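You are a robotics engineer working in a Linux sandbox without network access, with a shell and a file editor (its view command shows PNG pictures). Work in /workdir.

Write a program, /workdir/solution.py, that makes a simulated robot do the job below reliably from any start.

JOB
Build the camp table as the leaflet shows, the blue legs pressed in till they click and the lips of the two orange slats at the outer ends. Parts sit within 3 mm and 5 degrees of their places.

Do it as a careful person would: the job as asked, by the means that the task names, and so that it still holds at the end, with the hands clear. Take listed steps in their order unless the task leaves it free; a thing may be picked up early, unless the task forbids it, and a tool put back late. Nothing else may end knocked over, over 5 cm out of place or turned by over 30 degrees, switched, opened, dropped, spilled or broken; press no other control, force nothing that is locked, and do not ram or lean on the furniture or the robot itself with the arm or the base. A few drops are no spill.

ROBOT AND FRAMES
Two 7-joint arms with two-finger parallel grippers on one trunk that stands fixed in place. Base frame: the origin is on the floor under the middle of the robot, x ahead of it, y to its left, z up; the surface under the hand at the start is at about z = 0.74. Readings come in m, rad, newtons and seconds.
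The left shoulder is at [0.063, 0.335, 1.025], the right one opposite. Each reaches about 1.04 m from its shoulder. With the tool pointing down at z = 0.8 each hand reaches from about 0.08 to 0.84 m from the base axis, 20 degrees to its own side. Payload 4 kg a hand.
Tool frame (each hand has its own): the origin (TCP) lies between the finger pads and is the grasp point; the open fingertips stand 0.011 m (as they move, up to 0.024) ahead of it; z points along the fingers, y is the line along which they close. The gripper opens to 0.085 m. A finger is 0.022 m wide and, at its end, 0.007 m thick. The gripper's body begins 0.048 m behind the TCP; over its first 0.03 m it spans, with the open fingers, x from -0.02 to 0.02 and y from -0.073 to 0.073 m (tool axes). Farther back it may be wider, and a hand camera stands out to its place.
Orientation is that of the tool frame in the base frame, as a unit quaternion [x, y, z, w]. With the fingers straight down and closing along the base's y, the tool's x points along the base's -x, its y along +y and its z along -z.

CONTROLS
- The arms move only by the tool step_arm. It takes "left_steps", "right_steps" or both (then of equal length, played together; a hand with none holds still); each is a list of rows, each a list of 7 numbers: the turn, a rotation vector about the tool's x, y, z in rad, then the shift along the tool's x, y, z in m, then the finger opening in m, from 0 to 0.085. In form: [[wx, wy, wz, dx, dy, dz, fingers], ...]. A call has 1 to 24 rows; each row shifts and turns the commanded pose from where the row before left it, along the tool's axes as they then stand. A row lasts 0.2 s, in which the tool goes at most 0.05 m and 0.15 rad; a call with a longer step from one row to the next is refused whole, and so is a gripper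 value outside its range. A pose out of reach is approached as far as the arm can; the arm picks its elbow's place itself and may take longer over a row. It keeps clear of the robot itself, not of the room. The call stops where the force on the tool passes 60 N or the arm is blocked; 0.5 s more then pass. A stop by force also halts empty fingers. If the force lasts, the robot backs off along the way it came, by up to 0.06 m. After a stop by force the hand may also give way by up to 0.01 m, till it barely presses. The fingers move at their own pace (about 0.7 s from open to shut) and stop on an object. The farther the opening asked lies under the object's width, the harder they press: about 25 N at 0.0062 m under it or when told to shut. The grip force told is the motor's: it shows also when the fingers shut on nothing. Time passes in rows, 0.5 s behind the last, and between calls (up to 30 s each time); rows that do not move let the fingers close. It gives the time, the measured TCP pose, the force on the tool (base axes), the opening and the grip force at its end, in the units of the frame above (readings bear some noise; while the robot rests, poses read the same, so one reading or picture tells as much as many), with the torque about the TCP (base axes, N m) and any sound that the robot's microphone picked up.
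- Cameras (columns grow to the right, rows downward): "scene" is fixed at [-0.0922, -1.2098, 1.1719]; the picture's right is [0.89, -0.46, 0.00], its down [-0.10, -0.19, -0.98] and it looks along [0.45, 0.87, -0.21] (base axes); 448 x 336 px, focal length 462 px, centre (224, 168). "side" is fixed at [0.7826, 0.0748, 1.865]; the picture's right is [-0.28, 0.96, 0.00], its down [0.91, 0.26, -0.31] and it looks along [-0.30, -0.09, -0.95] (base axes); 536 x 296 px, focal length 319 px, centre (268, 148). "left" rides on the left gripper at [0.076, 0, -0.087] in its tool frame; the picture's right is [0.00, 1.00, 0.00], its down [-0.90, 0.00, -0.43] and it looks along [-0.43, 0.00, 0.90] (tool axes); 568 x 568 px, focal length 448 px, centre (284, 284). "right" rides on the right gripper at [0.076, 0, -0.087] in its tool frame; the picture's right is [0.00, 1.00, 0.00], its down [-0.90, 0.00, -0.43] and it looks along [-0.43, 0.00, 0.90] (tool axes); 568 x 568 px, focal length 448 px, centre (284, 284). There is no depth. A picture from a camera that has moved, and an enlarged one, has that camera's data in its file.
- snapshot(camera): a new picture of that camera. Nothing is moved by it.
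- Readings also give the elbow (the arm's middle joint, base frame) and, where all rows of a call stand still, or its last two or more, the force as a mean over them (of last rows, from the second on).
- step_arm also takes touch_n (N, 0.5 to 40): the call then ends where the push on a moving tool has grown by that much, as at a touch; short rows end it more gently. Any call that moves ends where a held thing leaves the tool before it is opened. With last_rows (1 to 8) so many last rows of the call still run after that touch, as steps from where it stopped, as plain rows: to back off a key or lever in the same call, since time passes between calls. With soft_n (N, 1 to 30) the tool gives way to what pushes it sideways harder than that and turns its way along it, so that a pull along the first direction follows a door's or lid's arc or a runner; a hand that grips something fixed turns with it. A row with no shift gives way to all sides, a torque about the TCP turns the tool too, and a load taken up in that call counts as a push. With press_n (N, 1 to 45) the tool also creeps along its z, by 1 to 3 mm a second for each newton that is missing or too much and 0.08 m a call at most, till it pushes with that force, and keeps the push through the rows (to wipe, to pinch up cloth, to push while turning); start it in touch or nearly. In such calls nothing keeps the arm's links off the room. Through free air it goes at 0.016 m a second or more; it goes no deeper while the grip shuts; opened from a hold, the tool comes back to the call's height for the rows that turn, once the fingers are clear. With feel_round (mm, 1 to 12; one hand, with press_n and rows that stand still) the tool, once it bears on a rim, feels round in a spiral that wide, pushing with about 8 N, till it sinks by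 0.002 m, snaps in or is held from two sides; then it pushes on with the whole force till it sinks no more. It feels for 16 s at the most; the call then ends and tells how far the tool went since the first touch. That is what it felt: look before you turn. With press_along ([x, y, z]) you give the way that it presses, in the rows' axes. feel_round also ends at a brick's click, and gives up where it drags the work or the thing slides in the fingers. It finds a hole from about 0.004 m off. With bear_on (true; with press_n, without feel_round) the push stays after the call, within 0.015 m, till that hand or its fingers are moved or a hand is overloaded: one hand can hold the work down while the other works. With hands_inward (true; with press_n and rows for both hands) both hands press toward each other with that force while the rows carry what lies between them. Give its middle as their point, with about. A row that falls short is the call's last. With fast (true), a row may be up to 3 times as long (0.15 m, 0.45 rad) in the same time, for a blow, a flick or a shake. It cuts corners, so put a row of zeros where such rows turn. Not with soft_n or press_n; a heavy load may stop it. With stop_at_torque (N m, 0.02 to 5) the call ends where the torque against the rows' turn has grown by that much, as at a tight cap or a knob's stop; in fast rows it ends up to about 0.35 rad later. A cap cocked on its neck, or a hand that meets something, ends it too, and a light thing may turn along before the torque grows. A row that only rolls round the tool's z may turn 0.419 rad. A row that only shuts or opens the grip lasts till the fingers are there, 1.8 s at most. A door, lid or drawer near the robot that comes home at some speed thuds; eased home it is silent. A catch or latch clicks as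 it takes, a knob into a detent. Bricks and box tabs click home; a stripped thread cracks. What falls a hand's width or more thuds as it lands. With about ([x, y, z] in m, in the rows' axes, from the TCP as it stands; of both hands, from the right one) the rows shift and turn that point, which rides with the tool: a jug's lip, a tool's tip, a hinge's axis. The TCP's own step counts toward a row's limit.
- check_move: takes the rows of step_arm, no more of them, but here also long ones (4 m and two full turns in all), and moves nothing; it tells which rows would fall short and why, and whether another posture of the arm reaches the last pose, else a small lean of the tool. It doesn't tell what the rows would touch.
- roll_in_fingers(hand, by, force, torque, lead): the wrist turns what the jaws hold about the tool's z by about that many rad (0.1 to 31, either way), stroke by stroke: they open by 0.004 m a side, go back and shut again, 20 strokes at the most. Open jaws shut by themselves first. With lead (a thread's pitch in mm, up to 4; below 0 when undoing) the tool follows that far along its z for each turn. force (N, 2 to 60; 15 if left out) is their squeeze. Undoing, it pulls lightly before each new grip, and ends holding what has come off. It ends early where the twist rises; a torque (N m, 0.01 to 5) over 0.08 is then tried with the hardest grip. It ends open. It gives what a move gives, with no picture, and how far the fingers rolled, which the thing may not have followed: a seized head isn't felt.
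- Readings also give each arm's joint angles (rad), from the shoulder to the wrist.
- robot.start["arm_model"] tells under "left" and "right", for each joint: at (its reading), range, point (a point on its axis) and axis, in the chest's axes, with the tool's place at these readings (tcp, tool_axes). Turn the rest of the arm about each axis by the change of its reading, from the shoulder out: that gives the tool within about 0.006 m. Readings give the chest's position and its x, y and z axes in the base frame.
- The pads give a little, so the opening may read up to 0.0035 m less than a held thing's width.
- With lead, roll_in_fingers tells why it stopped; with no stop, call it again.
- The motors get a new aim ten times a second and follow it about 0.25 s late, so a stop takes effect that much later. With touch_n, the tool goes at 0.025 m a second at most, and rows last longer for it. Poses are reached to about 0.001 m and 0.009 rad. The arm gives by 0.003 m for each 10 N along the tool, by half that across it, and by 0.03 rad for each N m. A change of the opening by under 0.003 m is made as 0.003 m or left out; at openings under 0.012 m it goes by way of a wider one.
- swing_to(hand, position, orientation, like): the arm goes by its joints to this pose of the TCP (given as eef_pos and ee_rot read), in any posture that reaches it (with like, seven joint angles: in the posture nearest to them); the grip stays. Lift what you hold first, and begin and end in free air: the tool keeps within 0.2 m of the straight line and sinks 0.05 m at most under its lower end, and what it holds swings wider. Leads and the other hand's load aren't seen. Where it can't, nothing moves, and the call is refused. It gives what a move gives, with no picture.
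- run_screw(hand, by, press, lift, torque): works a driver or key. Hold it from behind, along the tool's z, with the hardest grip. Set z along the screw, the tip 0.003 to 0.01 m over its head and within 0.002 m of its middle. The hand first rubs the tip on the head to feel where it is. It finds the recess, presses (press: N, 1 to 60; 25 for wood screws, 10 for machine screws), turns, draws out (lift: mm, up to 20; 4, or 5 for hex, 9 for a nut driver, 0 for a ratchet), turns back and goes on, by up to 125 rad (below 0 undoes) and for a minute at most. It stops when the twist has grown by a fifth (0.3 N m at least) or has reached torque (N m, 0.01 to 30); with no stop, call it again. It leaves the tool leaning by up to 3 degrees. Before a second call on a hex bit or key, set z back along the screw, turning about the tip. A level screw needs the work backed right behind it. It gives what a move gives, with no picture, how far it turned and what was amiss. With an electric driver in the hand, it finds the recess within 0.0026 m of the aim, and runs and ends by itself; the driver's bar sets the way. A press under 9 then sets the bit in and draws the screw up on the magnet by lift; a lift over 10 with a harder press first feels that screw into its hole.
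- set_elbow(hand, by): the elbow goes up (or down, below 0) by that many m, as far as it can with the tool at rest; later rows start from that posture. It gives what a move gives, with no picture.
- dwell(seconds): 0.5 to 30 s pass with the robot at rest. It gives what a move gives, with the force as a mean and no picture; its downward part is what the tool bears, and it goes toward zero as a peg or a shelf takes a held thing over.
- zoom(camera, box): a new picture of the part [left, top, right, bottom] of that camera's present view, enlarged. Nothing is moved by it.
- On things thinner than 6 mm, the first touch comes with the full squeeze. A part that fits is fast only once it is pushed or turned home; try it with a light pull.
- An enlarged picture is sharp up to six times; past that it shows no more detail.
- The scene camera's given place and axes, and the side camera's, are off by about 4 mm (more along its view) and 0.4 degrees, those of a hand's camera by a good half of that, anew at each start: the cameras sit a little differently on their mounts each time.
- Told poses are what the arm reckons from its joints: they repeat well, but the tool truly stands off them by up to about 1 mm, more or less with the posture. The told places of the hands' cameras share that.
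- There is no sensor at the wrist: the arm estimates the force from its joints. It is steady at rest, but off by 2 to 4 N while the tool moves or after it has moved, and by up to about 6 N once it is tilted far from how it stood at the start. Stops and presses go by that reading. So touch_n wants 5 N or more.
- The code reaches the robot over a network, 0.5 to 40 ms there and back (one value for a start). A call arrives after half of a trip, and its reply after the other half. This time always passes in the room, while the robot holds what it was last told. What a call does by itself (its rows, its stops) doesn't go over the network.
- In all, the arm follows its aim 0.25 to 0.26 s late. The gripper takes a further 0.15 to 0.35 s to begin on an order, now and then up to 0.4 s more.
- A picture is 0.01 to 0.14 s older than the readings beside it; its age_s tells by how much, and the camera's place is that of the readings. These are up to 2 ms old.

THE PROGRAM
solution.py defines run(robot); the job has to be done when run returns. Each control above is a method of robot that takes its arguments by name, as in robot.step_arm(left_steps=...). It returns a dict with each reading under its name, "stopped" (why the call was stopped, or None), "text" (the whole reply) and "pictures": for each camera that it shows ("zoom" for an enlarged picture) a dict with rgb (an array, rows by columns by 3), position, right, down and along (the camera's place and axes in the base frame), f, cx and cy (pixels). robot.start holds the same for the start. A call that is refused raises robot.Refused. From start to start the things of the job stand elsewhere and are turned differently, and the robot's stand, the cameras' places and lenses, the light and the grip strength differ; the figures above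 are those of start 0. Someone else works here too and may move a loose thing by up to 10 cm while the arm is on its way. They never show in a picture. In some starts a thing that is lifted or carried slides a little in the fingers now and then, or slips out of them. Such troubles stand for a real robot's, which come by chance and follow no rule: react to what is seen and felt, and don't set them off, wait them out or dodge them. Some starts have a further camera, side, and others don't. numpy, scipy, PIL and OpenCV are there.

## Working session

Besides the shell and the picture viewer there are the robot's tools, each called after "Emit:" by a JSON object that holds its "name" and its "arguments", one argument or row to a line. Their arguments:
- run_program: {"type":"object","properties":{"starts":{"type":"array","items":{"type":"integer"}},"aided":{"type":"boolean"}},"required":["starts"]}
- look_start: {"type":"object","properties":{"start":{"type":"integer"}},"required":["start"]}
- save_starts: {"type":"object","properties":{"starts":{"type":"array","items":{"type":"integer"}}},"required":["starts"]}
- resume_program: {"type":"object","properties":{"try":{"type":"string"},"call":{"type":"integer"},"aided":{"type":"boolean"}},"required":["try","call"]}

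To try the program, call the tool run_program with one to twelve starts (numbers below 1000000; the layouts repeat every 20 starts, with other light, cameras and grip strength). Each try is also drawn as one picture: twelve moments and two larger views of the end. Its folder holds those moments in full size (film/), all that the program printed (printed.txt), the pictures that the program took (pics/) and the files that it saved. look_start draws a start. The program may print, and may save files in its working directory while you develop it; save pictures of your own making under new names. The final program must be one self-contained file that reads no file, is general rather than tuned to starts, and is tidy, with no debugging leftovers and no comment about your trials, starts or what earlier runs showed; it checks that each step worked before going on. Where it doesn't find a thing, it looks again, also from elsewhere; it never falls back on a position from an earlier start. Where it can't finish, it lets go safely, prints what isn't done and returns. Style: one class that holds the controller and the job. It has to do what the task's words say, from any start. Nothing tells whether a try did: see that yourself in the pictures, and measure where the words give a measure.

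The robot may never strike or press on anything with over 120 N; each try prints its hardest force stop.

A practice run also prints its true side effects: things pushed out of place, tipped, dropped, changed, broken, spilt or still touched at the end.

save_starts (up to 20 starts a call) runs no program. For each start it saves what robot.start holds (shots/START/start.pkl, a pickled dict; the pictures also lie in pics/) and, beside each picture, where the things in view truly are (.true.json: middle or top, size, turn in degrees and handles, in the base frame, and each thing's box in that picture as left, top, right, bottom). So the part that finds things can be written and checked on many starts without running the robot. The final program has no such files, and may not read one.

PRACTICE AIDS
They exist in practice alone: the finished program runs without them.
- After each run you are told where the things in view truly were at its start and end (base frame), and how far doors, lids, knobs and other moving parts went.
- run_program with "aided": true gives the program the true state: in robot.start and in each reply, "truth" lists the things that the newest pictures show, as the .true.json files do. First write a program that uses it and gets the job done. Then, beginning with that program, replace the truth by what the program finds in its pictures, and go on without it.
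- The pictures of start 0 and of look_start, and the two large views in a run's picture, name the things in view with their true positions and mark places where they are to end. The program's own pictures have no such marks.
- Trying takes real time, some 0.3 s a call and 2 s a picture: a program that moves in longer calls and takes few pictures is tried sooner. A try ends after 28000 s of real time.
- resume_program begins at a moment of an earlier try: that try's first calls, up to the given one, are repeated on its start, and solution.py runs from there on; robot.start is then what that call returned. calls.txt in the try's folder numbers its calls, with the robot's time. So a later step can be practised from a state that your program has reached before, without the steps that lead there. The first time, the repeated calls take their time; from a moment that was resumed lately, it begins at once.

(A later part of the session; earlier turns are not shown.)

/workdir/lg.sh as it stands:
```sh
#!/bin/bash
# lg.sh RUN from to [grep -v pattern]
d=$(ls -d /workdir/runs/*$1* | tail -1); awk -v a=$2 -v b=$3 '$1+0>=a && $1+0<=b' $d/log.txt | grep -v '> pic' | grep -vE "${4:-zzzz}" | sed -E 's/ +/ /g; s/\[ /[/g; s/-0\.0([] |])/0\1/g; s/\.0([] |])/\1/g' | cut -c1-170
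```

```bash
cd /workdir; ./lg.sh 024_start121 240 380
```

```text
 240 > r 5 [467.8 -88.7 834.5|-180 -0.4 30.3] F [-2. -0.9 7.7] w 14 q7 -0.05 
 241 > r 10 [467.6 -89.2 830.7|-180 -0.4 30.3] F [0.8 1.7 -0.4] w 14 q7 -0.05 
 242 > r 4 [468.2 -88.9 818.1|-180 -0.4 30.3] F [-0.5 0.7 3.2] w 14 q7 -0.06 
 242 feed = True
 242 bear_down right 30 
 243 > r 1 [468.4 -88.8 817.9|-179.9 -0.3 30.3] F [-2.3 -0.8 10.2] w 14 q7 -0.06 
 244 > r 1 [468.4 -88.8 817|-180 -0.4 30.3] F [-3. -1.3 17.3] w 14 q7 -0.06 snap
 244 bear_down = True
 245 > r 1 [467.8 -89.4 816.9|-180 -0.4 30.3] F [-0.1 1.1 -0.1] w 14 q7 -0.06 
 245 let_go right 
 246 > r 1 [468 -89.3 816.8|-180 -0.4 30.3] F [-0.1 1.2 -0.7] w 24.4 q7 -0.06 
 247 > r 3 [467.2 -89.2 892.1|-180 -0.4 30.3] F [1.3 0.8 -0.8] w 24.4 q7 -0.05 
 247 fill (rail,-1) t=280 clock=319
 247 inspect 
 248 > r 8 [426.9 -64.6 1010.7|-179.6 -25.1 0.1] F [0.7 0.2 0.1] w 85.2 q7 -1.06 
 251 > r 4 [567.3 -64.2 1010.5|-179.8 -24.8 -0.1] F [-0.4 0.9 0.1] w 85.2 q7 -0.72 
 254 > r 5 [566.2 96.4 1010.5|180 -25.2 0.1] F [2. 0.5 0.6] w 85.2 q7 -0.91 
 257 > r 4 [426 94.9 1010.9|-179.8 -25.5 0.2] F [0.2 1.6 0.3] w 85.2 q7 -1.19 
 260 fit spine+6 v4 [538.2 16 767.5|0 0 90.1] d [-0.5 -0.2 -0. ] 0.1 n7133 s0.51 
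 260 fit spine v4 [538.1 16.2 767.5|0 0 90.2] d [-0.2 0.1 -0. ] 0.1 n1902 s0.62 
 260 fit skid+2 v4 [537.7 121.7 767.5|0 0 -0.8] d [-0.1 0.5 -0. ] 1.1 n2667 s0.57 
 260 fit skid+2 v4 [538.1 -89.5 767.5|0 0 -0.4] d [0.5 0.1 0. ] 0.3 n2600 s0.55 
 260 square_up 
 261 > r 8 [537.9 -121.3 814.2|-179.7 -0.1 0.3] F [0.2 1.5 0.3] w 0 q7 -0.42 
 262 > r 1 [537.8 -121.3 814.5|-179.8 -0.1 0.2] F [0.9 0.3 -0.3] w 0 q7 -0.42 
 263 > r 4 [537.7 -121.6 784.2|-179.8 -0.1 0.2] F [1. 0.2 0.3] w 0 q7 -0.42 
 264 > l 12 [535.8 153.7 837|179.9 0.1 -0.2] F [0.8 1. -0.9] w 0 q7 -0.39 
 265 > l 1 [536.3 152.9 816.7|179.9 0.1 -0.2] F [0.2 -0.8 -0.9] w 0 q7 -0.39 
 266 > l 1 [536.3 153.1 816.6|179.9 0.1 -0.2] F [0.1 -0.8 -0.8] w 0 q7 -0.39 
 267 > l 4 [536.6 153.2 786.1|179.9 0.1 -0.2] F [0.4 0.5 0.2] w 0 q7 -0.39 
 268 > l 12 [536.2 146.2 786.3|-179.8 0.1 -0.1] F [1.5 5.6 -0.6] w 0 q7 -0.41 
 268 > r 12 [537.5 -111 784.7|180 -0.1 0.1] F [0.5 -4.9 0.2] w 0 q7 -0.45 
 269 > l 3 [536.9 154.2 786.3|179.9 0 -0.2] F [0.2 0.7 -0.4] w 0 q7 -0.39 
 269 > r 3 [537.7 -118.7 784.9|-179.7 -0.1 0.2] F [0.7 1.2 0.8] w 0 q7 -0.43 
 270 > l 3 [536.3 154.7 914.2|179.9 0.1 -0.2] F [1. -0.7 -0.2] w 0 q7 -0.38 
 271 > r 3 [537.1 -118.5 913.6|-179.8 -0.1 0.2] F [0.1 0.8 -0.3] w 0 q7 -0.42 
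 271 inspect 
 272 > l 11 [360.9 520.5 1020.1|179.9 -0.2 16.6] F [0.4 1.2 -1.3] w 0 q7 0.32 
 273 > r 4 [426.6 -62.5 1010.1|-179.8 -25.7 0.1] F [1. 2.1 0.2] w 85.2 q7 -1.10 
 276 > r 4 [565.9 -61.6 1010.5|-180 -25.4 0.3] F [0.9 0.3 0.2] w 85.2 q7 -0.74 
 279 > r 5 [565.9 97.5 1010.7|-179.9 -25.4 0.2] F [0.5 1.2 0. ] w 85.2 q7 -0.92 
 282 > r 4 [425.4 96.8 1010.4|-179.9 -25.7 0.2] F [0.8 0.2 0.2] w 85.2 q7 -1.21 
 284 fit spine+6 v4 [538 17.3 767.5|0 0 89.9] d [-0. -0.7 -0. ] 0.3 n7102 s0.57 
 284 fit spine v4 [538.2 17.1 767.5|0 0 89.9] d [0.1 -0.2 -0. ] 0 n1899 s0.63 
 284 fit skid+2 v4 [538.1 122.3 767.5|0 0 -0.2] d [-0.2 0. -0. ] 0.1 n2657 s0.58 
 284 fit skid+2 v4 [537.8 -87.6 767.5|0 0 -0.3] d [0. 0.1 0. ] 0.2 n2534 s0.53 
 285 > r 16 [361.1 -520.1 1018.3|-179.8 -0.4 -16.7] F [0.1 0.6 -0.4] w 85.2 q7 0.45 
 285 take left rail[698.8 5.5 763.8|0.5 -0.2 -90.4] way[-25.2 0 18.5|180 15 180]38 
 286 > l 15 [696.6 57 890.3|179.3 15 89.3] F [-0.7 -0.4 -2.7] w 38 q7 -1.72 
 289 fit rail v1 [699.5 6.8 763.9|0.6 0 -90.2] d [0.6 1.3 0.1] 0.2 n501 s0.55 
 290 > l 2 [698.3 43 821.9|179.2 15.2 89.2] F [0.8 -1. -1.3] w 38 q7 -1.69 
 292 fit rail v1 [699.3 6.1 763.9|0.5 -0.1 -90.2] d [-0.2 -0.6 -0. ] 0.1 n482 s0.51 
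 292 fit rail v2 [699.4 6.5 764|0.6 0 -90.2] d [0.1 0.4 0.1] 0.1 n985 s0.51 
 292 fit rail v2 [699.4 6.6 764.1|0.6 0 -90.2] d [0. 0.1 0.1] 0 n983 s0.51 
 292 fit rail v2 [699.3 7.4 764.9|90.5 0.3 -90.2] d [-0. 0.9 0.9] 0.3 n724 s0.22 BAD
 292 fit rail v2 [699.3 7.4 764.7|-179.5 0.2 -90.2] d [-0. 0.8 0.7] 0.2 n268 s0.62 
 292 fit rail v2 [692.5 6.9 763.7|-88.7 -0.2 -90.2] d [-6.9 0.4 -0.3] 0.8 n1092 s0.28 BAD
 293 > l 1 [699.2 40.2 813.1|179.2 15.2 89.2] F [-0.8 -0.5 -1.9] w 38 q7 -1.69 
 294 > l 4 [699 32.4 781.7|179.2 15.2 89.2] F [0.2 -0.6 -0.9] w 38 q7 -1.68 
 295 > l 1 [699 32.4 781.9|179.2 15.2 89.2] F [0.1 -0.4 -0.1] w 18 q7 -1.69 
 295 take = True
 296 > l 3 [699.2 32.5 812.1|179.2 15.1 89.2] F [0.9 -0.7 -2.8] w 18 q7 -1.71 
 296 insert left (rail,-1) [0 0 0|0 0 0] 
 296 line_up left (rail,-1) [0 0 0|0 0 0] [0. 0. 23.] 
 297 > l 24 [547.2 7.4 932.4|-175.5 1.7 -28.2] F [2.3 -0.6 -1.5] w 18 q7 -0.17 
 298 > l 10 [467.4 -5.5 931.8|-179.8 15.2 -90] F [0.8 1. -1.9] w 18 q7 0.61 
 299 > l 1 [467.9 -6.4 914.2|-179.7 15.1 -90.5] F [1.3 0. -1.2] w 18 q7 0.61 
 301 fit rail v1 [467.3 21.6 896.2|-0.2 -0.3 89.6] d [-0.1 2.7 0.3] 0.2 n369 s0.50 
 301 fit spine+6 v1 [537.6 17.3 767.5|0 0 90.2] d [-0.5 0.1 -0. ] 0.3 n938 s0.43 
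 302 > l 1 [467.6 -8.8 895.3|-179.7 15.1 -90.5] F [0.5 -0.3 -0.4] w 18 q7 0.59 
 303 > l 1 [467.3 -8.1 889|-179.8 15 -90.5] F [1.9 -0.4 0. ] w 18 q7 0.59 
 305 fit rail v1 [467.2 19.3 870.7|-0.3 -0.3 89.6] d [0.1 0.1 -0.1] 0.1 n368 s0.50 
 305 fit spine+6 v2 [537.7 17.5 767.5|0 0 90.2] d [0. 0.2 -0. ] 0 n1780 s0.42 
 306 > l 1 [468.4 -9.7 890.2|-179.8 15 -90.5] F [2.2 1.2 -1.5] w 18 q7 0.59 
 308 fit rail v1 [467.5 18.5 871.8|-0.4 -0.4 89.6] d [0. 0. -0.] 0.1 n368 s0.50 
 308 fit spine+6 v2 [537.6 17.4 767.5|0 0 90.2] d [-0.1 -0. -0. ] 0 n1770 s0.43 
 309 > l 1 [467.2 -10.3 889.6|-179.7 15.1 -90.5] F [2.6 -0.2 -1.4] w 18 q7 0.59 
 311 fit rail v1 [466.9 18.2 871|-0.4 -0.4 89.6] d [0. 0. -0.] 0 n368 s0.50 
 311 fit spine+6 v2 [537.6 17.4 767.5|0 0 90.2] d [-0. -0.1 -0. ] 0 n1769 s0.41 
 312 > l 1 [467.3 -8.6 888.9|179.8 14.8 -90] F [2.4 -0.5 -0.8] w 18 q7 0.59 
 314 fit rail v1 [466.3 19.6 870.9|-0.1 -0.1 90.1] d [0. 0.1 -0.1] 0.1 n368 s0.48 
 314 fit spine+6 v2 [537.7 17.6 767.5|0 0 90.2] d [0.1 0.2 -0. ] 0 n1805 s0.42 
 315 > l 1 [468 -9.9 889.2|179.8 14.8 -90] F [1.4 0.3 -1.7] w 18 q7 0.59 
 315 feed left [-0. -0. -1000.] 0.013 0.01 
 316 > l 5 [468.6 -9.8 876.7|179.8 14.8 -90] F [1.2 -0.2 -0.6] w 18 q7 0.58 
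 317 > l 3 [468.2 -9.6 866.8|179.8 15 -90] F [1.2 -0.4 -0.4] w 18 q7 0.58 
 317 feed = True
 319 fit rail v1 [467.6 16.6 849.5|0 0.1 90.1] d [0. -1.9 0.9] 0.3 n367 s0.49 
 319 bear_down left 10 
 320 > l 1 [468.5 -9.7 866.1|179.9 15.2 -89.8] F [1.3 1.3 6.3] w 18 q7 0.57 
 321 > l 1 [468.6 -9.5 866|179.9 15.2 -90] F [-0.2 1.6 9. ] w 18 q7 0.57 
 321 bear_down = False
 322 > l 1 [468.3 -9.7 866.1|179.9 15.2 -90] F [2. 0.7 2.8] w 18 q7 0.57 
 322 let_go left 
 323 > l 1 [468.3 -9.9 864.4|179.7 14.9 -90.2] F [0.6 0.3 -0.1] w 28 q7 0.58 
 324 > l 2 [467.5 -20.3 903.9|179.6 14.8 -90.2] F [1.9 1. -1.6] w 28 q7 0.59 
 324 confirm left rail[467.5 17.8 848.5|0 0 90.2] (rail,-1) 
 325 > l 1 [468.1 -27.8 932.4|179.6 14.8 -90.2] F [1.9 0.6 -1.3] w 60 q7 0.61 
 328 > l 3 [468.8 -48.7 1010.4|179.7 14.7 -90.2] F [1.4 -0.4 -1.3] w 60 q7 0.65 
 330 fit spine+6 v2 [537.2 17.7 767.5|0 0 90.1] d [-0.5 0.1 -0. ] 0 n2599 s0.42 
 330 fit rail v2 [467.4 17.4 848.2|0 0 89.9] d [-0.1 -0.4 -0.3] 0.2 n1060 s0.55 
 330 fill (rail,1) t=347 clock=424
 330 inspect 
 331 > l 17 [427.2 -62.2 1010.1|180 -25.3 -0.3] F [0.8 0. -0.8] w 84.8 q7 -1.19 
 334 > l 4 [567.8 -62.7 1010.1|-179.8 -25 -0.5] F [-0.1 -1.1 -1. ] w 84.8 q7 -0.89 
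 337 > l 5 [567.4 97.6 1010.8|179.9 -25.3 -0.6] F [0. -1. -1.2] w 84.8 q7 -0.68 
 340 > l 4 [428 98.3 1010.7|180 -25.3 -0.5] F [0.5 -1.7 -0.6] w 84.8 q7 -1.01 
 342 fit spine+7 v4 [537.9 17.2 767.5|0 0 90.1] d [0.8 -0.5 -0. ] 0 n7700 s0.47 
 342 fit spine v4 [538.3 17.1 767.5|0 0 90] d [0.3 -0.1 -0. ] 0.1 n1857 s0.55 
 342 fit skid+2 v4 [538 122.5 767.5|0 0 0.4] d [0.4 0.1 -0. ] 0.4 n2061 s0.44 
 342 fit skid+2 v4 [537.7 -87.6 767.5|0 0 0.2] d [-0.2 -0.1 -0. ] 0.3 n2151 s0.39 
 343 > l 11 [362.4 521.4 1019.4|180 -0.2 17] F [1.7 -2.5 -2.3] w 84.8 q7 0.43 
 343 take right rail[748.7 5.2 763.7|0.5 -0.3 -90.4] way[10.9 0 16.7|180 42 0]38 
 344 > r 16 [746.6 -78.2 863.4|-179.2 41.8 -89.8] F [-0.5 2.7 1.2] w 37.6 q7 -1.29 
 346 fit rail v1 [749.1 5.7 764.7|0.5 0.1 -90.3] d [0.4 0.5 1. ] 0.5 n519 s0.61 
 347 > r 2 [748.6 -31.6 811|-179.2 42.4 -89.6] F [0.6 2.9 -0.2] w 37.6 q7 -1.29 
 349 fit rail v1 [749.2 5.3 765|0.2 0 -90.3] d [0.1 -0.4 0.3] 0.3 n399 s0.55 
 349 fit rail v2 [749.2 5 765.1|0.3 0 -90.3] d [-0.1 -0.2 0.1] 0.1 n916 s0.57 
 349 fit rail v2 [749.2 5 765.1|0.3 0 -90.3] d [0. -0. 0.] 0 n916 s0.57 
 349 fit rail v2 [755.7 2.8 765.7|89.8 -0.4 -90] d [6.6 -2.2 0.6] 0.6 n919 s0.27 BAD
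 349 fit rail v2 [749.1 4.8 765|-179.7 -0.1 -90.3] d [-0. -0.2 -0.1] 0.1 n232 s0.65 
 349 fit rail v2 [749.3 3.2 765.2|-89.2 0.1 -90.3] d [0.1 -1.9 0.1] 0.5 n635 s0.33 
 350 > r 1 [748.7 -27.6 805.5|-179.2 42.4 -89.6] F [0.7 2.9 0.1] w 37.6 q7 -1.29 
 351 > r 4 [748.6 -5.5 781.2|-179.2 42.4 -89.6] F [0.2 3. 0. ] w 37.6 q7 -1.31 
 352 > r 1 [748.8 -5.6 782.2|-179.3 42.4 -89.8] F [0.2 3. 0.4] w 18 q7 -1.31 
 352 take = True
 353 > r 3 [748.2 -6 812|-179.3 42.2 -89.7] F [0.3 2.4 -0.5] w 18 q7 -1.34 
 353 insert right (rail,1) [0 0 0|0 0 180] 
 353 line_up right (rail,1) [0 0 0|0 0 180] [0. 0. 23.] 
 354 > r 7 [606.9 5.9 912.6|-179.6 42.1 -89.5] F [1.5 2.3 -0.7] w 18 q7 -1.12 
 356 fit rail v1 [607.5 17.8 894.8|-0.2 -0.4 -89.8] d [-0. 0.9 -1.3] 0.6 n254 s0.52 
 356 fit spine+7 v1 [538.8 17.5 767.5|0 0 90.2] d [0.5 0.3 0. ] 0.2 n562 s0.55 
 357 > r 1 [607.3 5.6 895.2|-179.1 42.5 -89.1] F [0.5 2.2 -0.5] w 18 q7 -1.08 
 358 > r 1 [607.6 5.7 888.9|-179.2 42.5 -89.2] F [0.9 2.4 -1. ] w 18 q7 -1.07 
 360 fit rail v1 [607.6 17.7 871.9|-0.2 0 -89.7] d [-0.1 0. -0. ] 0.4 n255 s0.53 
 360 fit spine+7 v2 [538.6 17.7 767.5|0 0 90.2] d [-0.2 0.2 0. ] 0 n1297 s0.52 
 361 > r 1 [608.3 6.4 888.8|-179.2 42.5 -89.2] F [0.3 2.4 -1. ] w 18 q7 -1.07 
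 363 fit rail v1 [608.6 18.3 871.7|-0.4 0 -89.7] d [-0.1 -0. 0. ] 0.2 n254 s0.53 
 363 fit spine+7 v2 [538.7 17.7 767.5|0 0 90.2] d [0.1 0.1 0. ] 0 n1291 s0.52 
 363 feed right [-0. -0. -1000.] 0.013 0.01 
 364 > r 5 [608.3 6.5 875.7|-179.2 42.5 -89.4] F [0.3 2. -1.5] w 18 q7 -1.04 
 365 > r 3 [608.6 6.2 866.4|-179.1 42.3 -89.2] F [0.5 1.7 2.1] w 18 q7 -1.03 
 365 feed = True
 367 fit rail v1 [608.6 18.4 848.8|-0.4 -0.1 -89.7] d [-0. 0. 0.] 0.1 n254 s0.51 
 367 bear_down right 10 
 368 > r 1 [608.6 6.3 866.3|-179.1 42.5 -89.1] F [-0.6 0.9 6.8] w 18 q7 -1.03 
 369 > r 1 [608.7 6.5 866.3|-179.1 42.5 -89.1] F [-1.6 0.7 9.6] w 18 q7 -1.03 
 369 bear_down = False
 370 > r 1 [608.6 6.2 866.3|-179.2 42.4 -89.3] F [0.6 1.2 1.7] w 18 q7 -1.03 
 370 let_go right 
 371 > r 1 [608.6 6.1 866.3|-179.2 42.4 -89.3] F [0.6 1.5 0.8] w 28 q7 -1.03 
 372 > r 2 [608.3 -20.8 896|-179.2 42.5 -89.4] F [1.1 2.8 -0.3] w 28 q7 -1.04 
 372 confirm right rail[608.2 18.6 848.5|0 0 -89.9] (rail,1) 
 373 > r 1 [608.1 -40.5 917.5|-179.2 42.4 -89.3] F [0.2 3.1 -0.1] w 60 q7 -1.05 
 376 > r 3 [607.5 -95 976.6|-179.2 42.5 -89.4] F [-0.3 2.4 -0.2] w 60 q7 -1.09 
 378 fit spine+7 v2 [538 17.8 767.5|0 0 90] d [-0.7 0.1 0. ] 0.2 n2374 s0.55 
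 378 fit rail v2 [608.7 18.1 848.6|0 0.1 -89.7] d [0.4 -0.5 0.1] 0.2 n1001 s0.59 
 378 fill (bamboo,0) t=386 clock=478
 378 take right bamboo[562.5 -174.4 769.9|0.4 0 -0.4] way[0 0 21.5|180 0 0]58 
 379 > r 18 [563.2 -175.5 900.9|-179.7 -0.1 -0.2] F [0.8 1.5 0.7] w 60 q7 0.03 
```

```bash
cd /workdir; ./lg.sh 024_start121 378 640 | grep -vE 'fit (bamboo|orange) v[12] .*(BAD|s0\.[0-3])' | head -230
```

```text
 378 fit spine+7 v2 [538 17.8 767.5|0 0 90] d [-0.7 0.1 0. ] 0.2 n2374 s0.55 
 378 fit rail v2 [608.7 18.1 848.6|0 0.1 -89.7] d [0.4 -0.5 0.1] 0.2 n1001 s0.59 
 378 fill (bamboo,0) t=386 clock=478
 378 take right bamboo[562.5 -174.4 769.9|0.4 0 -0.4] way[0 0 21.5|180 0 0]58 
 379 > r 18 [563.2 -175.5 900.9|-179.7 -0.1 -0.2] F [0.8 1.5 0.7] w 60 q7 0.03 
 381 fit bamboo v1 [562.7 -174.4 769.7|0.4 -0.1 -0.4] d [0.2 0. -0.2] 0.1 n171 s0.91 
 382 > r 2 [562.6 -172.9 831.8|-179.7 -0.1 -0.3] F [1.1 1. 0. ] w 60 q7 0.06 
 384 fit bamboo v1 [562.5 -174.4 769.5|0.2 0 -0.4] d [-0.2 -0.1 -0.2] 0.2 n145 s0.87 
 384 fit bamboo v2 [562.7 -174.4 769.6|0 0 -0.4] d [0.2 0. 0.1] 0.2 n317 s0.89 
 385 > r 1 [562.9 -174.9 823.1|-179.7 -0.1 -0.3] F [0.1 2.4 -0.1] w 60 q7 0.07 
 386 > r 4 [562.9 -175.7 790.5|-179.7 -0.1 -0.3] F [0.2 0.5 0.3] w 60 q7 0.09 
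 387 > r 1 [562.7 -175.6 791.2|-179.7 -0.1 -0.3] F [0.5 0.7 0.5] w 38 q7 0.09 
 387 take = True
 388 > r 3 [562.9 -175 821.3|-179.7 -0.1 -0.3] F [0.8 0.6 -1. ] w 38 q7 0.09 
 388 insert right (bamboo,0) [0 0 0|0 0 0] 
 388 line_up right (bamboo,0) [0 0 0|0 0 0] [0. 0. 18.] 
 388 DROP bamboo row 2 of 9
 389 > r 4 [562.5 -175.1 921.1|-179.8 0 -0.3] F [1.5 1. -0.7] w 46 q7 0.00 thud
 390 > r 1 [562.4 -175.1 920.9|-179.8 0 -0.3] F [1.5 0.9 -0.7] w 46 q7 0.00 
 391 > r 1 [562.4 -175.1 921|-179.8 0 -0.3] F [1.4 1.2 -0.9] w 0 q7 0.00 
 392 SETBACK the bamboo left the right hand
 392 withdraw 
 393 > r 1 [562.4 -175.1 921|-179.8 0 -0.3] F [1.3 0.8 -0.9] w 48.4 q7 0.00 
 394 > r 3 [562 -175.5 959.7|-179.8 0.1 -0.2] F [0.3 1.2 -1.6] w 48.4 q7 -0.02 
 394 review 
 395 > r 4 [452 -255.4 1009.7|179.8 -25.2 0.3] F [0.5 1.4 0.7] w 85.2 q7 -0.44 
 398 > r 4 [592.5 -255.2 1009|179.6 -24.8 0.3] F [0. 1.7 -0.8] w 85.2 q7 0.08 
 401 > r 4 [591.8 -94.8 1010.2|179.6 -25.2 0.2] F [1. 0.8 0.1] w 85.2 q7 -0.30 
 404 > r 4 [451.8 -95.6 1009.3|179.9 -25.4 0.2] F [0.6 2.4 0.8] w 85.2 q7 -0.68 
 407 > r 2 [427.9 -62.7 1009.8|179.7 -25.2 0.2] F [-0.8 1.1 0.6] w 85.2 q7 -0.81 
 410 > r 4 [567.4 -62.4 1010.4|179.8 -25.2 0.2] F [1. 0.9 0.3] w 85.2 q7 -0.41 
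 413 > r 5 [566.9 96.6 1010|179.8 -25.2 0.2] F [0.7 1.6 0.7] w 85.2 q7 -0.63 
 416 > r 4 [427.4 97.8 1008.7|179.8 -25.2 0.2] F [0.1 0.3 1. ] w 85.2 q7 -0.85 
 418 take_stock 8 items 
 418 fit spine+8 v8 [538.1 17 767.5|0 0 90] d [0.1 -0.8 -0. ] 0 n13975 s0.58 
 418 find_parts 8 items 
 418 sfit bamboo v8 [563.3 -178 769.2|-0.2 -0.1 -0.4] d [-1.4 1.5 -0.3] 0.5 n1261 s0.77 
 418 weight 788 bamboo[563.3 -178 769.2|-0.2 -0.1 -0.4]
 418 sfit bamboo v8 [563.3 -180.8 769.9|149.3 -0.5 -0.2] d [-1.3 -1.3 -12.3] 27.3 n1334 s0.51 
 418 weight 335 bamboo[563.3 -180.8 769.9|149.3 -0.5 -0.2]
 418 sfit bamboo v8 [542.6 -177.9 769.2|0 -0.2 -0.4] d [-1.1 1.6 -0.3] 0.5 n1276 s0.40 
 418 weight 202 bamboo[542.6 -177.9 769.2|0 -0.2 -0.4]
 418 sfit bamboo v8 [542.2 -178.3 778.5|150.5 -0.1 -0.4] d [-1.5 1.2 -3.7] 28.5 n1297 s0.32 
 418 sfit bamboo v8 [513.8 -177.6 769.3|0 0.1 -0.4] d [0.2 -1.1 -0.2] 0.4 n1339 s0.32 
 418 sfit bamboo v8 [515 -164.3 778|74.2 0.1 -0.4] d [1.3 12.2 -4.5] 15.8 n1115 s0.18 BAD
 418 sfit bamboo v8 [565.2 -374.5 787.8|-16.2 1.7 -0.7] d [3.5 3.1 -1.7] 16.3 n437 s0.52 
 418 weight 80 bamboo[565.2 -374.5 787.8|-16.2 1.7 -0.7]
 418 sfit bamboo v8 [564.4 -372.1 794.2|124.5 -6.2 1.7] d [2.7 5.4 -8. ] 6.9 n444 s0.41 
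 418 weight 29 bamboo[564.4 -372.1 794.2|124.5 -6.2 1.7]
 418 sfit bamboo v8 [758.4 206.4 774.5|90 0 -90.4] d [1.7 -1. -0. ] 0.4 n429 s0.10 BAD
 418 sfit bamboo v8 [565.4 -349.4 773.1|118.5 1.8 -0.8] d [12.7 7.1 -1.7] 4 n481 s0.41 
 418 sfit bamboo v8 [757.9 -319.4 774.6|90 0 -90.2] d [1.2 1.1 0.1] 0.2 n479 s0.10 BAD
 418 sfit bamboo v8 [758.1 -248.7 774.8|90 0 -90.3] d [1.4 -0.2 0.3] 0.3 n567 s0.12 BAD
 418 sfit bamboo v8 [563.3 -178 769.2|-0.2 -0.1 -0.4] d [1.6 -4.5 -0.3] 0.5 n1265 s0.77 
 418 weight 789 bamboo[563.3 -178 769.2|-0.2 -0.1 -0.4]
 418 sfit bamboo v8 [563.3 -179.9 773.4|147.6 -2 0.2] d [1.6 -6.4 -8.8] 25.7 n1335 s0.47 
 418 weight 275 bamboo[563.3 -179.9 773.4|147.6 -2 0.2]
 418 sfit bamboo v8 [550.7 -373.9 789.2|-16.5 -0.4 -0.2] d [-2. -2.4 -0. ] 8.5 n412 s0.54 
 418 weight 80 bamboo[550.7 -373.9 789.2|-16.5 -0.4 -0.2]
 418 sfit bamboo v8 [550.8 -372.4 793.2|125.3 4.7 -1.8] d [-1.9 -0.9 -3. ] 6 n445 s0.41 
 418 weight 30 bamboo[550.8 -372.4 793.2|125.3 4.7 -1.8]
 418 sfit bamboo v8 [657.6 -427.2 759.7|63.6 -0.1 -0.1] d [-0. 10.3 -5.1] 5.6 n322 s0.54 
 418 sfit bamboo v8 [534.2 -177.8 769.3|-0.1 -0.1 -0.4] d [11.6 -4.3 -0.2] 0.4 n1370 s0.38 
 418 weight 188 bamboo[534.2 -177.8 769.3|-0.1 -0.1 -0.4]
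 418 sfit bamboo v8 [534.2 -178.3 778.6|150.4 0 -0.5] d [11.5 -4.8 -3.6] 28.4 n1355 s0.31 
 418 sfit bamboo v8 [551 -348.7 788.5|-21.2 -0.3 -0.2] d [1.4 7.8 6.9] 10.8 n432 s0.29 BAD
 418 sfit bamboo v8 [550.2 -349.1 773.9|118.5 0.6 -0.5] d [0.6 7.4 -0.9] 3.6 n452 s0.39 
 418 sfit bamboo v8 [536.1 -348.7 788.4|-22.3 -1.1 -0.1] d [4.4 7.8 6.7] 9.8 n455 s0.25 BAD
 418 sfit bamboo v8 [535.5 -349 773.8|118.5 0.8 -0.6] d [3.9 7.5 -1. ] 3.6 n458 s0.35 
 418 sfit bamboo v8 [522.1 -395.1 791.7|-4.5 -5.5 2.2] d [-3.6 0.4 2.2] 7.4 n415 s0.21 BAD
 418 sfit bamboo v8 [526.2 -405.8 801.7|63.6 -2.6 0.8] d [0.5 -10.2 4.1] 5.9 n287 s0.40 
 418 sfit bamboo v8 [613 -397.2 789.5|1.9 -2.8 1.1] d [-11.7 -1.7 0. ] 3.6 n341 s0.23 BAD
 418 sfit bamboo v8 [624.2 -405.8 802.7|63.6 0 -0.1] d [-0.5 -10.3 4.9] 5.6 n272 s0.53 
 418 sfit bamboo v8 [582.6 -397.1 789|-3.1 -0.6 0] d [-6. -1.6 -0.5] 3.2 n385 s0.21 BAD
 418 sfit bamboo v8 [588.3 -405.9 802.5|63.7 -0.5 -0.1] d [-0.4 -10.4 4.6] 5.8 n269 s0.52 
 418 sfit bamboo v8 [550.6 -393.2 791.3|-9 -2.6 1] d [0.9 2.3 1.8] 9.4 n394 s0.24 BAD
 418 sfit bamboo v8 [554.4 -405.6 802.8|63.7 0 -0.4] d [4.8 -10.1 4.9] 5.8 n278 s0.44 
 418 check_built 8 items 
 418 fit rail v8 [608.4 17.4 848.6|-0.3 0 90.3] d [-0.4 -0. 0.1] 0.3 n2989 s0.72 
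 418 fit rail v8 [468.1 16.8 848.6|0.6 0 90.1] d [0.2 -0. 0.1] 0.6 n2541 s0.73 
 418 check_loose 8 items 
 418 fit orange v8 [561.5 -310.7 769.3|0.9 0.1 179.6] d [-0.1 -0.3 -0.8] 0.4 n756 s0.79 
 418 fit orange v8 [565.2 207.5 768.9|0.5 0 179.6] d [0.2 0.6 -0.6] 0.4 n687 s0.59 
 418 fit bamboo v8 [562 -242.7 769.3|-0.3 -0.1 -0.4] d [-0.1 -0.2 -1. ] 0.2 n1161 s0.84 
 418 fit bamboo v8 [565.6 275.8 768.6|0.1 -0.1 -0.4] d [0.2 0.7 -0.6] 0.3 n358 s0.86 
 418 fit bamboo v8 [566.2 411 769|0 0.1 -0.2] d [0. 0. 0.] 0 n0 s0.00 BAD
 418 fit bamboo v8 [565.9 343.1 768.9|0 0.1 -0.3] d [0. 0. 0.] 0 n0 s0.00 BAD
 418 fit bamboo v8 [563.3 -178.1 769.2|-0.3 -0.1 -0.4] d [-0. -0. -0.] 0.1 n1253 s0.78 
 418 check_loose = False
 418 orange[561.5 -310.7 769.3|0.9 0.1 179.6] orange[565.2 207.5 768.9|0.5 0 179.6] bamboo[562 -242.7 769.3|-0.3 -0.1 -0.4] bamboo[565.6 275.8 768.6|0.1 -0.1 -0.4] bamboo
 418 mat [603.6 6.6 755.5|0 0 -0.4] ['[814.3 29.8 740|0 0 5.3]']
 418 finish_started 
 418 fill (bamboo,0) t=441 clock=523
 418 take right bamboo[563.3 -178.1 769.2|-0.3 -0.1 -0.4] way[0 0 21.5|180 0 0]58 
 419 > r 9 [562.9 -177.4 900.5|179.7 -0.5 -0.2] F [1.2 0.3 -0.3] w 58.4 q7 0.01 
 421 fit bamboo v1 [563.4 -177.9 769.5|-0.3 0 -0.4] d [0.2 0.1 0.3] 0.1 n171 s0.91 
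 422 > r 2 [563.5 -177.7 831.5|179.5 -0.1 -0.2] F [0.6 0.4 0.1] w 58.4 q7 0.05 
 424 fit bamboo v1 [563.3 -177.7 769.5|-0.3 0 -0.4] d [-0.1 0.2 -0. ] 0 n145 s0.88 
 424 fit bamboo v2 [563.5 -177.8 769.5|-0.3 0 -0.4] d [0.1 -0.1 -0. ] 0.1 n316 s0.88 
 425 > r 1 [564 -177.4 822.3|179.5 -0.1 -0.2] F [0.4 1.1 -0.7] w 58.4 q7 0.05 
 426 > r 4 [563.8 -178.3 790.7|179.5 -0.1 -0.2] F [1.4 0.4 0.1] w 58.4 q7 0.07 
 427 > r 1 [563.8 -178.3 791|179.5 -0.1 -0.2] F [1.2 0.7 -0.2] w 38 q7 0.07 
 427 take = True
 428 > r 3 [563.8 -177.5 821.2|179.5 -0.1 -0.2] F [1.1 1. -0.9] w 38 q7 0.06 
 428 insert right (bamboo,0) [0 0 0|0 0 0] 
 428 line_up right (bamboo,0) [0 0 0|0 0 0] [0. 0. 18.] 
 429 > r 9 [538.4 16.2 927.3|179.8 -0.3 0.5] F [0.6 0.5 -0.7] w 38 q7 -0.36 
 431 fit bamboo v1 [537.8 15.9 905.3|-0.2 0 0.2] d [-0.6 0. -0.4] 0.4 n110 s0.77 
 431 fit spine+8 v1 [538 17.5 767.5|0 0 90] d [-0.1 0.5 -0. ] 0.1 n1547 s0.47 
 431 fit rail v1 [467.6 17.6 848.5|0 0 90.1] d [-0.2 0.2 0. ] 0.2 n48 s0.71 
 431 fit rail v1 [608.5 17.6 848.5|0 0 90.3] d [-0.2 -0.2 0. ] 0 n292 s0.53 
 432 > r 1 [538.7 16.3 908.5|179.8 -0.3 0.5] F [0.7 0.4 -0.9] w 38 q7 -0.35 
 433 > r 1 [539.1 17.2 902.8|179.8 -0.3 0.5] F [0.7 0.6 -1.5] w 38 q7 -0.35 
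 435 fit bamboo v1 [538.6 16.8 881.5|-0.2 -0.1 0.2] d [-0.1 0. 0. ] 0 n110 s0.76 
 435 fit spine+8 v2 [538.2 17.5 767.5|0 0 90] d [0.2 -0. -0. ] 0 n2884 s0.48 
 435 fit rail v2 [467.7 17.7 848.5|0 0 90.1] d [-0.2 0.1 0. ] 0 n57 s0.68 
 435 fit rail v2 [608.6 17.5 848.5|0 0 90.3] d [-0.1 -0.1 0. ] 0 n461 s0.54 
 435 feed right [-0. -0. -1000.] 0.0102 0 
 436 > r 4 [538.6 17.4 892.3|179.8 -0.3 0.5] F [-0.2 -0.8 -1.2] w 38 q7 -0.35 
 437 > r 1 [538.8 17.2 892.5|179.8 -0.3 0.5] F [-0.2 -0.8 -1.4] w 38 q7 -0.35 
 437 feed = True
 439 fit bamboo v1 [538.1 17.2 871.1|-0.2 -0.1 0.2] d [0. -0. 0.] 0 n110 s0.78 
 439 let_go right 
 440 > r 1 [538.8 17.2 892.6|179.8 -0.3 0.5] F [-0.3 -0.8 -0.8] w 48 q7 -0.35 
 441 > r 2 [538.1 17.1 932.3|179.8 -0.3 0.5] F [1. 0.9 -1. ] w 48 q7 -0.37 
 441 press_home right bamboo[538.1 17.6 863.5|0 0 -0.1] (bamboo,0) 
 442 > r 1 [538.1 16.6 908.4|179.8 -0.3 0.5] F [0.6 1.2 -1.7] w 0 q7 -0.36 
 443 > r 1 [538.1 16.6 908.3|179.8 -0.3 0.5] F [0.7 1.1 -1.5] w 0 q7 -0.36 
 444 > r 4 [537.9 17 893|179.8 -0.3 0.5] F [1.3 0.9 1.7] w 0 q7 -0.35 
 444 bear_down right 10 
 445 > r 1 [538 17.1 892.9|179.9 -0.3 0.5] F [-0.3 -0.1 7.2] w 0 q7 -0.35 
 446 > r 1 [538.1 17.3 892.9|179.9 -0.3 0.5] F [-1.1 -0.4 10.3] w 0 q7 -0.35 
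 446 bear_down = False
 447 > r 1 [538.1 17.2 893|179.8 -0.3 0.5] F [0.2 0.5 3.4] w 0 q7 -0.35 
 448 > r 1 [538.6 16.5 922.4|179.8 -0.5 0.5] F [0.3 0.6 -0.5] w 0 q7 -0.37 
 448 confirm right bamboo[538.1 17.6 863.5|0 0 -0.1] (bamboo,0) 
 449 > r 1 [537.7 16.8 951.9|179.8 -0.2 0.3] F [0.2 0.7 0.6] w 60 q7 -0.37 
 452 > r 3 [538.5 17.4 1032.3|179.8 -0.3 0.3] F [0.3 0.8 -0.5] w 60 q7 -0.42 
 454 fit spine+8 v2 [538.6 17.1 767.5|0 0 90.1] d [0.4 -0.4 0. ] 0.1 n4389 s0.57 
 454 fit rail v2 [468.2 16.9 848.5|0 0 90.1] d [0.1 -0.4 0. ] 0.1 n953 s0.68 
 454 fit rail v2 [608.9 17.4 848.5|0 0 90.3] d [-0.1 0.2 0. ] 0.1 n901 s0.64 
 454 fit bamboo v2 [538.6 17.1 863.4|-0.2 0.3 0.3] d [0.5 -0.5 -0.2] 0.5 n342 s0.90 
 454 fill (bamboo,1) t=472 clock=578
 455 > r 15 [360.9 -520.5 1020.9|-180 -0.2 -17] F [-0.1 0.4 -0.5] w 60 q7 0.47 
 455 take left bamboo[565.6 275.8 768.6|0.1 -0.1 -0.4] way[0 0 21.5|180 0 0]58 
 456 > l 9 [565.8 275.5 899|-179.8 0.3 -0.5] F [0.3 0.2 -1.2] w 58 q7 0.17 
 458 fit bamboo v1 [565.6 275.8 769.3|0.1 0 -0.3] d [-0. -0.1 0.7] 0.2 n171 s0.87 
 459 > l 2 [565.6 275.6 829.8|-179.8 0.2 -0.2] F [0.9 0. -1.2] w 58 q7 0.21 
 461 fit bamboo v1 [565.5 275.8 769.1|0.1 0 -0.3] d [-0.1 0. -0.1] 0.1 n145 s0.86 
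 461 fit bamboo v2 [565.6 275.8 769.2|0 0 -0.3] d [0.1 -0. 0. ] 0.1 n316 s0.86 
 462 > l 1 [565.6 276.6 822.5|-179.7 0.2 -0.2] F [1.1 -0.9 -0.7] w 58 q7 0.21 
 463 > l 4 [565 275.4 790.5|-179.7 0.2 -0.2] F [0.7 0.3 -0.6] w 58 q7 0.23 
 464 > l 1 [565.3 275.8 791|-179.7 0.3 -0.2] F [0. -1. 0.4] w 38 q7 0.23 
 464 take = True
 465 > l 3 [564.7 275.7 820.9|-179.7 0.5 -0.3] F [1.4 0.2 -1.8] w 38 q7 0.22 
 465 insert left (bamboo,1) [0 0 0|0 0 0] 
 465 line_up left (bamboo,1) [0 0 0|0 0 0] [0. 0. 18.] 
 466 > l 10 [538.5 58.6 927.7|179.9 0 -0.1] F [1.2 0.6 -2. ] w 38 q7 -0.27 
 468 fit bamboo v1 [538.6 58.7 906.8|-0.1 -0.2 0.4] d [0. 0.1 -0.3] 0.3 n110 s0.75 
 468 fit spine+9 v1 [538.9 17.5 767.5|0 0 90.2] d [0.3 0.3 0. ] 0.1 n1309 s0.43 
 468 fit rail v1 [468 17 848.5|0 0 90.1] d [-0.5 -0. 0. ] 0.1 n44 s0.71 
 468 fit rail v1 [609.2 17.9 848.5|0 0 90.4] d [0. -0. 0.] 0 n227 s0.46 
 469 > l 1 [538.7 59.6 908.9|-180 0.7 0.3] F [0.9 -0.7 0.2] w 38 q7 -0.27 
 470 > l 1 [538.5 59.7 902.9|-179.9 0.8 0.3] F [1.2 -0.9 -0.4] w 38 q7 -0.26 
 472 fit bamboo v1 [538.4 59.5 881.7|0 0.5 0.4] d [0.1 0. -0. ] 0.1 n110 s0.75 
 472 fit spine+9 v2 [538.9 17.5 767.5|0 0 90.2] d [-0. 0. 0.] 0 n2302 s0.42 
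 472 fit rail v2 [468 17 848.5|0 0 90.1] d [-0. -0. 0.] 0.1 n44 s0.71 
 472 fit rail v2 [609 18.2 848.5|0 0 90.4] d [-0.1 0.2 0. ] 0 n343 s0.48 
 472 feed left [-0. -0. -1000.] 0.0102 0 
 473 > l 4 [538.9 59.3 893|-180 0.7 0.5] F [0.2 -0.7 -0.7] w 38 q7 -0.26 
 474 > l 1 [538.9 59.2 893.1|-180 0.7 0.5] F [0.2 -0.7 -0.7] w 38 q7 -0.26 
 474 feed = True
 476 fit bamboo v1 [538.8 59.3 871.5|0 0.5 0.4] d [0. -0. 0.1] 0.1 n110 s0.77 
 476 let_go left 
 477 > l 1 [539 59.2 893.2|-180 0.7 0.5] F [0.2 -0.7 -0.1] w 48 q7 -0.26 
 478 > l 2 [538.9 59.3 933.7|-180 0.6 0.5] F [1.7 -0.8 -1.5] w 48 q7 -0.28 
 478 press_home left bamboo[538.3 59.6 863.5|0 0 0.5] (bamboo,1) 
 479 > l 1 [538.2 59.8 909.3|-180 0.1 0.3] F [0.8 -0.8 -1.5] w 0 q7 -0.27 
 480 > l 1 [538.2 59.8 909.2|-180 0.1 0.3] F [0.8 -0.9 -1.5] w 0 q7 -0.27 
 481 > l 4 [538.2 59.6 894|-180 0.1 0.3] F [1.1 -0.3 0.4] w 0 q7 -0.27 
 481 bear_down left 10 
 482 > l 1 [538.9 59.3 892.8|179.9 0 0.3] F [0.1 -0.4 5.1] w 0 q7 -0.27 
 483 > l 1 [539 59.1 892.8|179.9 0 0.3] F [-1.6 0.9 8.3] w 0 q7 -0.27 
 484 > l 1 [539 59.2 892.8|179.8 -0.1 0.3] F [-1.4 0.4 11.1] w 0 q7 -0.26 
 484 bear_down = False
 485 > l 1 [538.8 59.4 892.9|-180 0.1 0.3] F [0.8 0. 0.7] w 0 q7 -0.27 
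 486 > l 1 [538.2 59.3 922.9|-180 0.1 0.3] F [1. -1. -1.] w 0 q7 -0.27 
 486 confirm left bamboo[538.3 59.6 863.5|0 0 0.5] (bamboo,1) 
 487 > l 1 [538.4 59.5 952.7|-179.9 0 0.3] F [0.3 0.8 0. ] w 60.4 q7 -0.29 
 490 > l 2 [538.9 59.3 1032.4|-179.9 0 0.3] F [0.5 0.5 -2. ] w 60.4 q7 -0.33 
 492 fit spine+9 v2 [539.1 17.2 767.5|0 0 90.2] d [0.2 -0.3 -0. ] 0 n4090 s0.50 
 492 fit rail v2 [468.6 16.7 848.5|0 0 90.1] d [0.5 -0. -0. ] 0.1 n719 s0.59 
 492 fit rail v2 [609.2 17.6 848.5|0 0 90.4] d [-0.1 -0.2 0. ] 0 n685 s0.56 
 492 fit bamboo v2 [538.9 59.2 863.1|-0.4 0.2 0.4] d [0.6 -0.4 -0.4] 0.4 n342 s0.84 
 492 fill (bamboo,2) t=504 clock=620
 492 take left bamboo[565.9 343.1 768.9|0 0.1 -0.3] way[0 0 21.5|180 0 0]58 
 493 > l 8 [566.2 342.6 901.4|-179.9 0.2 -0.3] F [0.5 -0.6 -2.3] w 57.6 q7 0.31 
 495 fit bamboo v1 [565.7 343.7 769.2|0 0.1 -0.3] d [-0.2 0.6 0.3] 0.1 n171 s0.86 
 496 > l 2 [565 344.1 830.9|-179.9 0.5 -0.3] F [1. 0.2 -1.4] w 57.6 q7 0.35 
 498 fit bamboo v1 [565.6 343.9 769.2|-0.1 0 -0.3] d [-0.1 0.2 -0. ] 0.1 n143 s0.84 
 498 fit bamboo v2 [565.7 343.8 769.2|-0.1 0 -0.3] d [0.1 -0.1 0. ] 0 n314 s0.84 
 499 > l 1 [565.4 343.5 822.1|180 0.3 -0.3] F [0.4 -0.6 -0.3] w 57.6 q7 0.36 
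 500 > l 4 [565.4 343.9 790.4|-179.9 0.5 -0.3] F [0.2 -0.2 -0.5] w 57.6 q7 0.38 
 501 > l 1 [565.3 343.9 790.5|-179.9 0.3 -0.3] F [0.1 -0.3 -0.5] w 38 q7 0.38 
 501 take = True
 502 > l 3 [566.1 343.9 820|-179.9 0.3 -0.3] F [0.3 -0.3 -2.1] w 38 q7 0.36 
 502 insert left (bamboo,2) [0 0 0|0 0 0] 
 502 line_up left (bamboo,2) [0 0 0|0 0 0] [0. 0. 18.] 
 502 DROP bamboo row 9 of 11
 503 > l 11 [538.4 101.1 927.3|-179.9 0.3 0.3] F [0.9 -1. -2.5] w 46 q7 -0.20 
 504 > l 1 [538.4 101.2 927.4|-179.9 0.3 0.3] F [0.9 -1. -2.5] w 46 q7 -0.20 
 505 > l 1 [538.4 101.2 927.4|-179.9 0.2 0.3] F [1. -0.9 -2.5] w 0 q7 -0.20 
 506 SETBACK the bamboo left the left hand
 506 withdraw 
 507 > l 1 [538.4 101.2 927.4|-179.9 0.3 0.3] F [0.9 -0.9 -2.5] w 48 q7 -0.20 
 508 > l 3 [538.3 101.8 967.9|-179.9 0.2 0.3] F [1. -1.3 -1.4] w 48 q7 -0.21 
 508 review 
 509 > l 4 [428.9 21.3 1010.7|179.6 -25.3 0.3] F [0.9 -0.2 -0.1] w 85.2 q7 -0.91 
 512 > l 4 [568.4 21 1011.5|179.7 -25.2 0.3] F [-0.7 1.5 -0.3] w 85.2 q7 -0.55 
 515 > l 5 [567.7 180.9 1011.1|179.8 -25.1 0.1] F [-0.3 -0.3 0.5] w 85.2 q7 -0.24 
 518 > l 4 [428.4 181.7 1009.6|179.8 -25.1 0.2] F [0. -1.2 -1. ] w 85.2 q7 -0.77 
 520 take_stock 4 items 
 520 fit spine+10 v4 [538.8 17.2 767.5|0 0 90.1] d [-0.3 -0.1 0. ] 0.1 n7564 s0.43 
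 520 find_parts 4 items 
 520 sfit bamboo v4 [541.4 99.6 861.1|13.3 0.4 0.4] d [2.9 -1.5 -2.4] 13.3 n727 s0.31 
 520 sfit bamboo v4 [541.5 97.7 864.9|4.6 0 0.3] d [3.1 -3.4 -6.6] 4.6 n688 s0.24 BAD
 520 sfit bamboo v4 [791.2 -15.5 761.2|-24 -4.4 -87.1] d [13.5 2. 3.9] 9.7 n390 s0.18 BAD
 520 sfit bamboo v4 [781.5 -15.9 759.8|90 0 -90.2] d [3.8 1.6 0.2] 0.2 n389 s0.15 BAD
 520 sfit bamboo v4 [787.4 19.4 758.6|-14 -4.1 -86.9] d [9.7 0.9 1.3] 18.8 n413 s0.19 BAD
 520 sfit bamboo v4 [781.5 19.1 760.1|89.9 0 -90.2] d [3.8 0.6 0.6] 0.3 n420 s0.17 BAD
```

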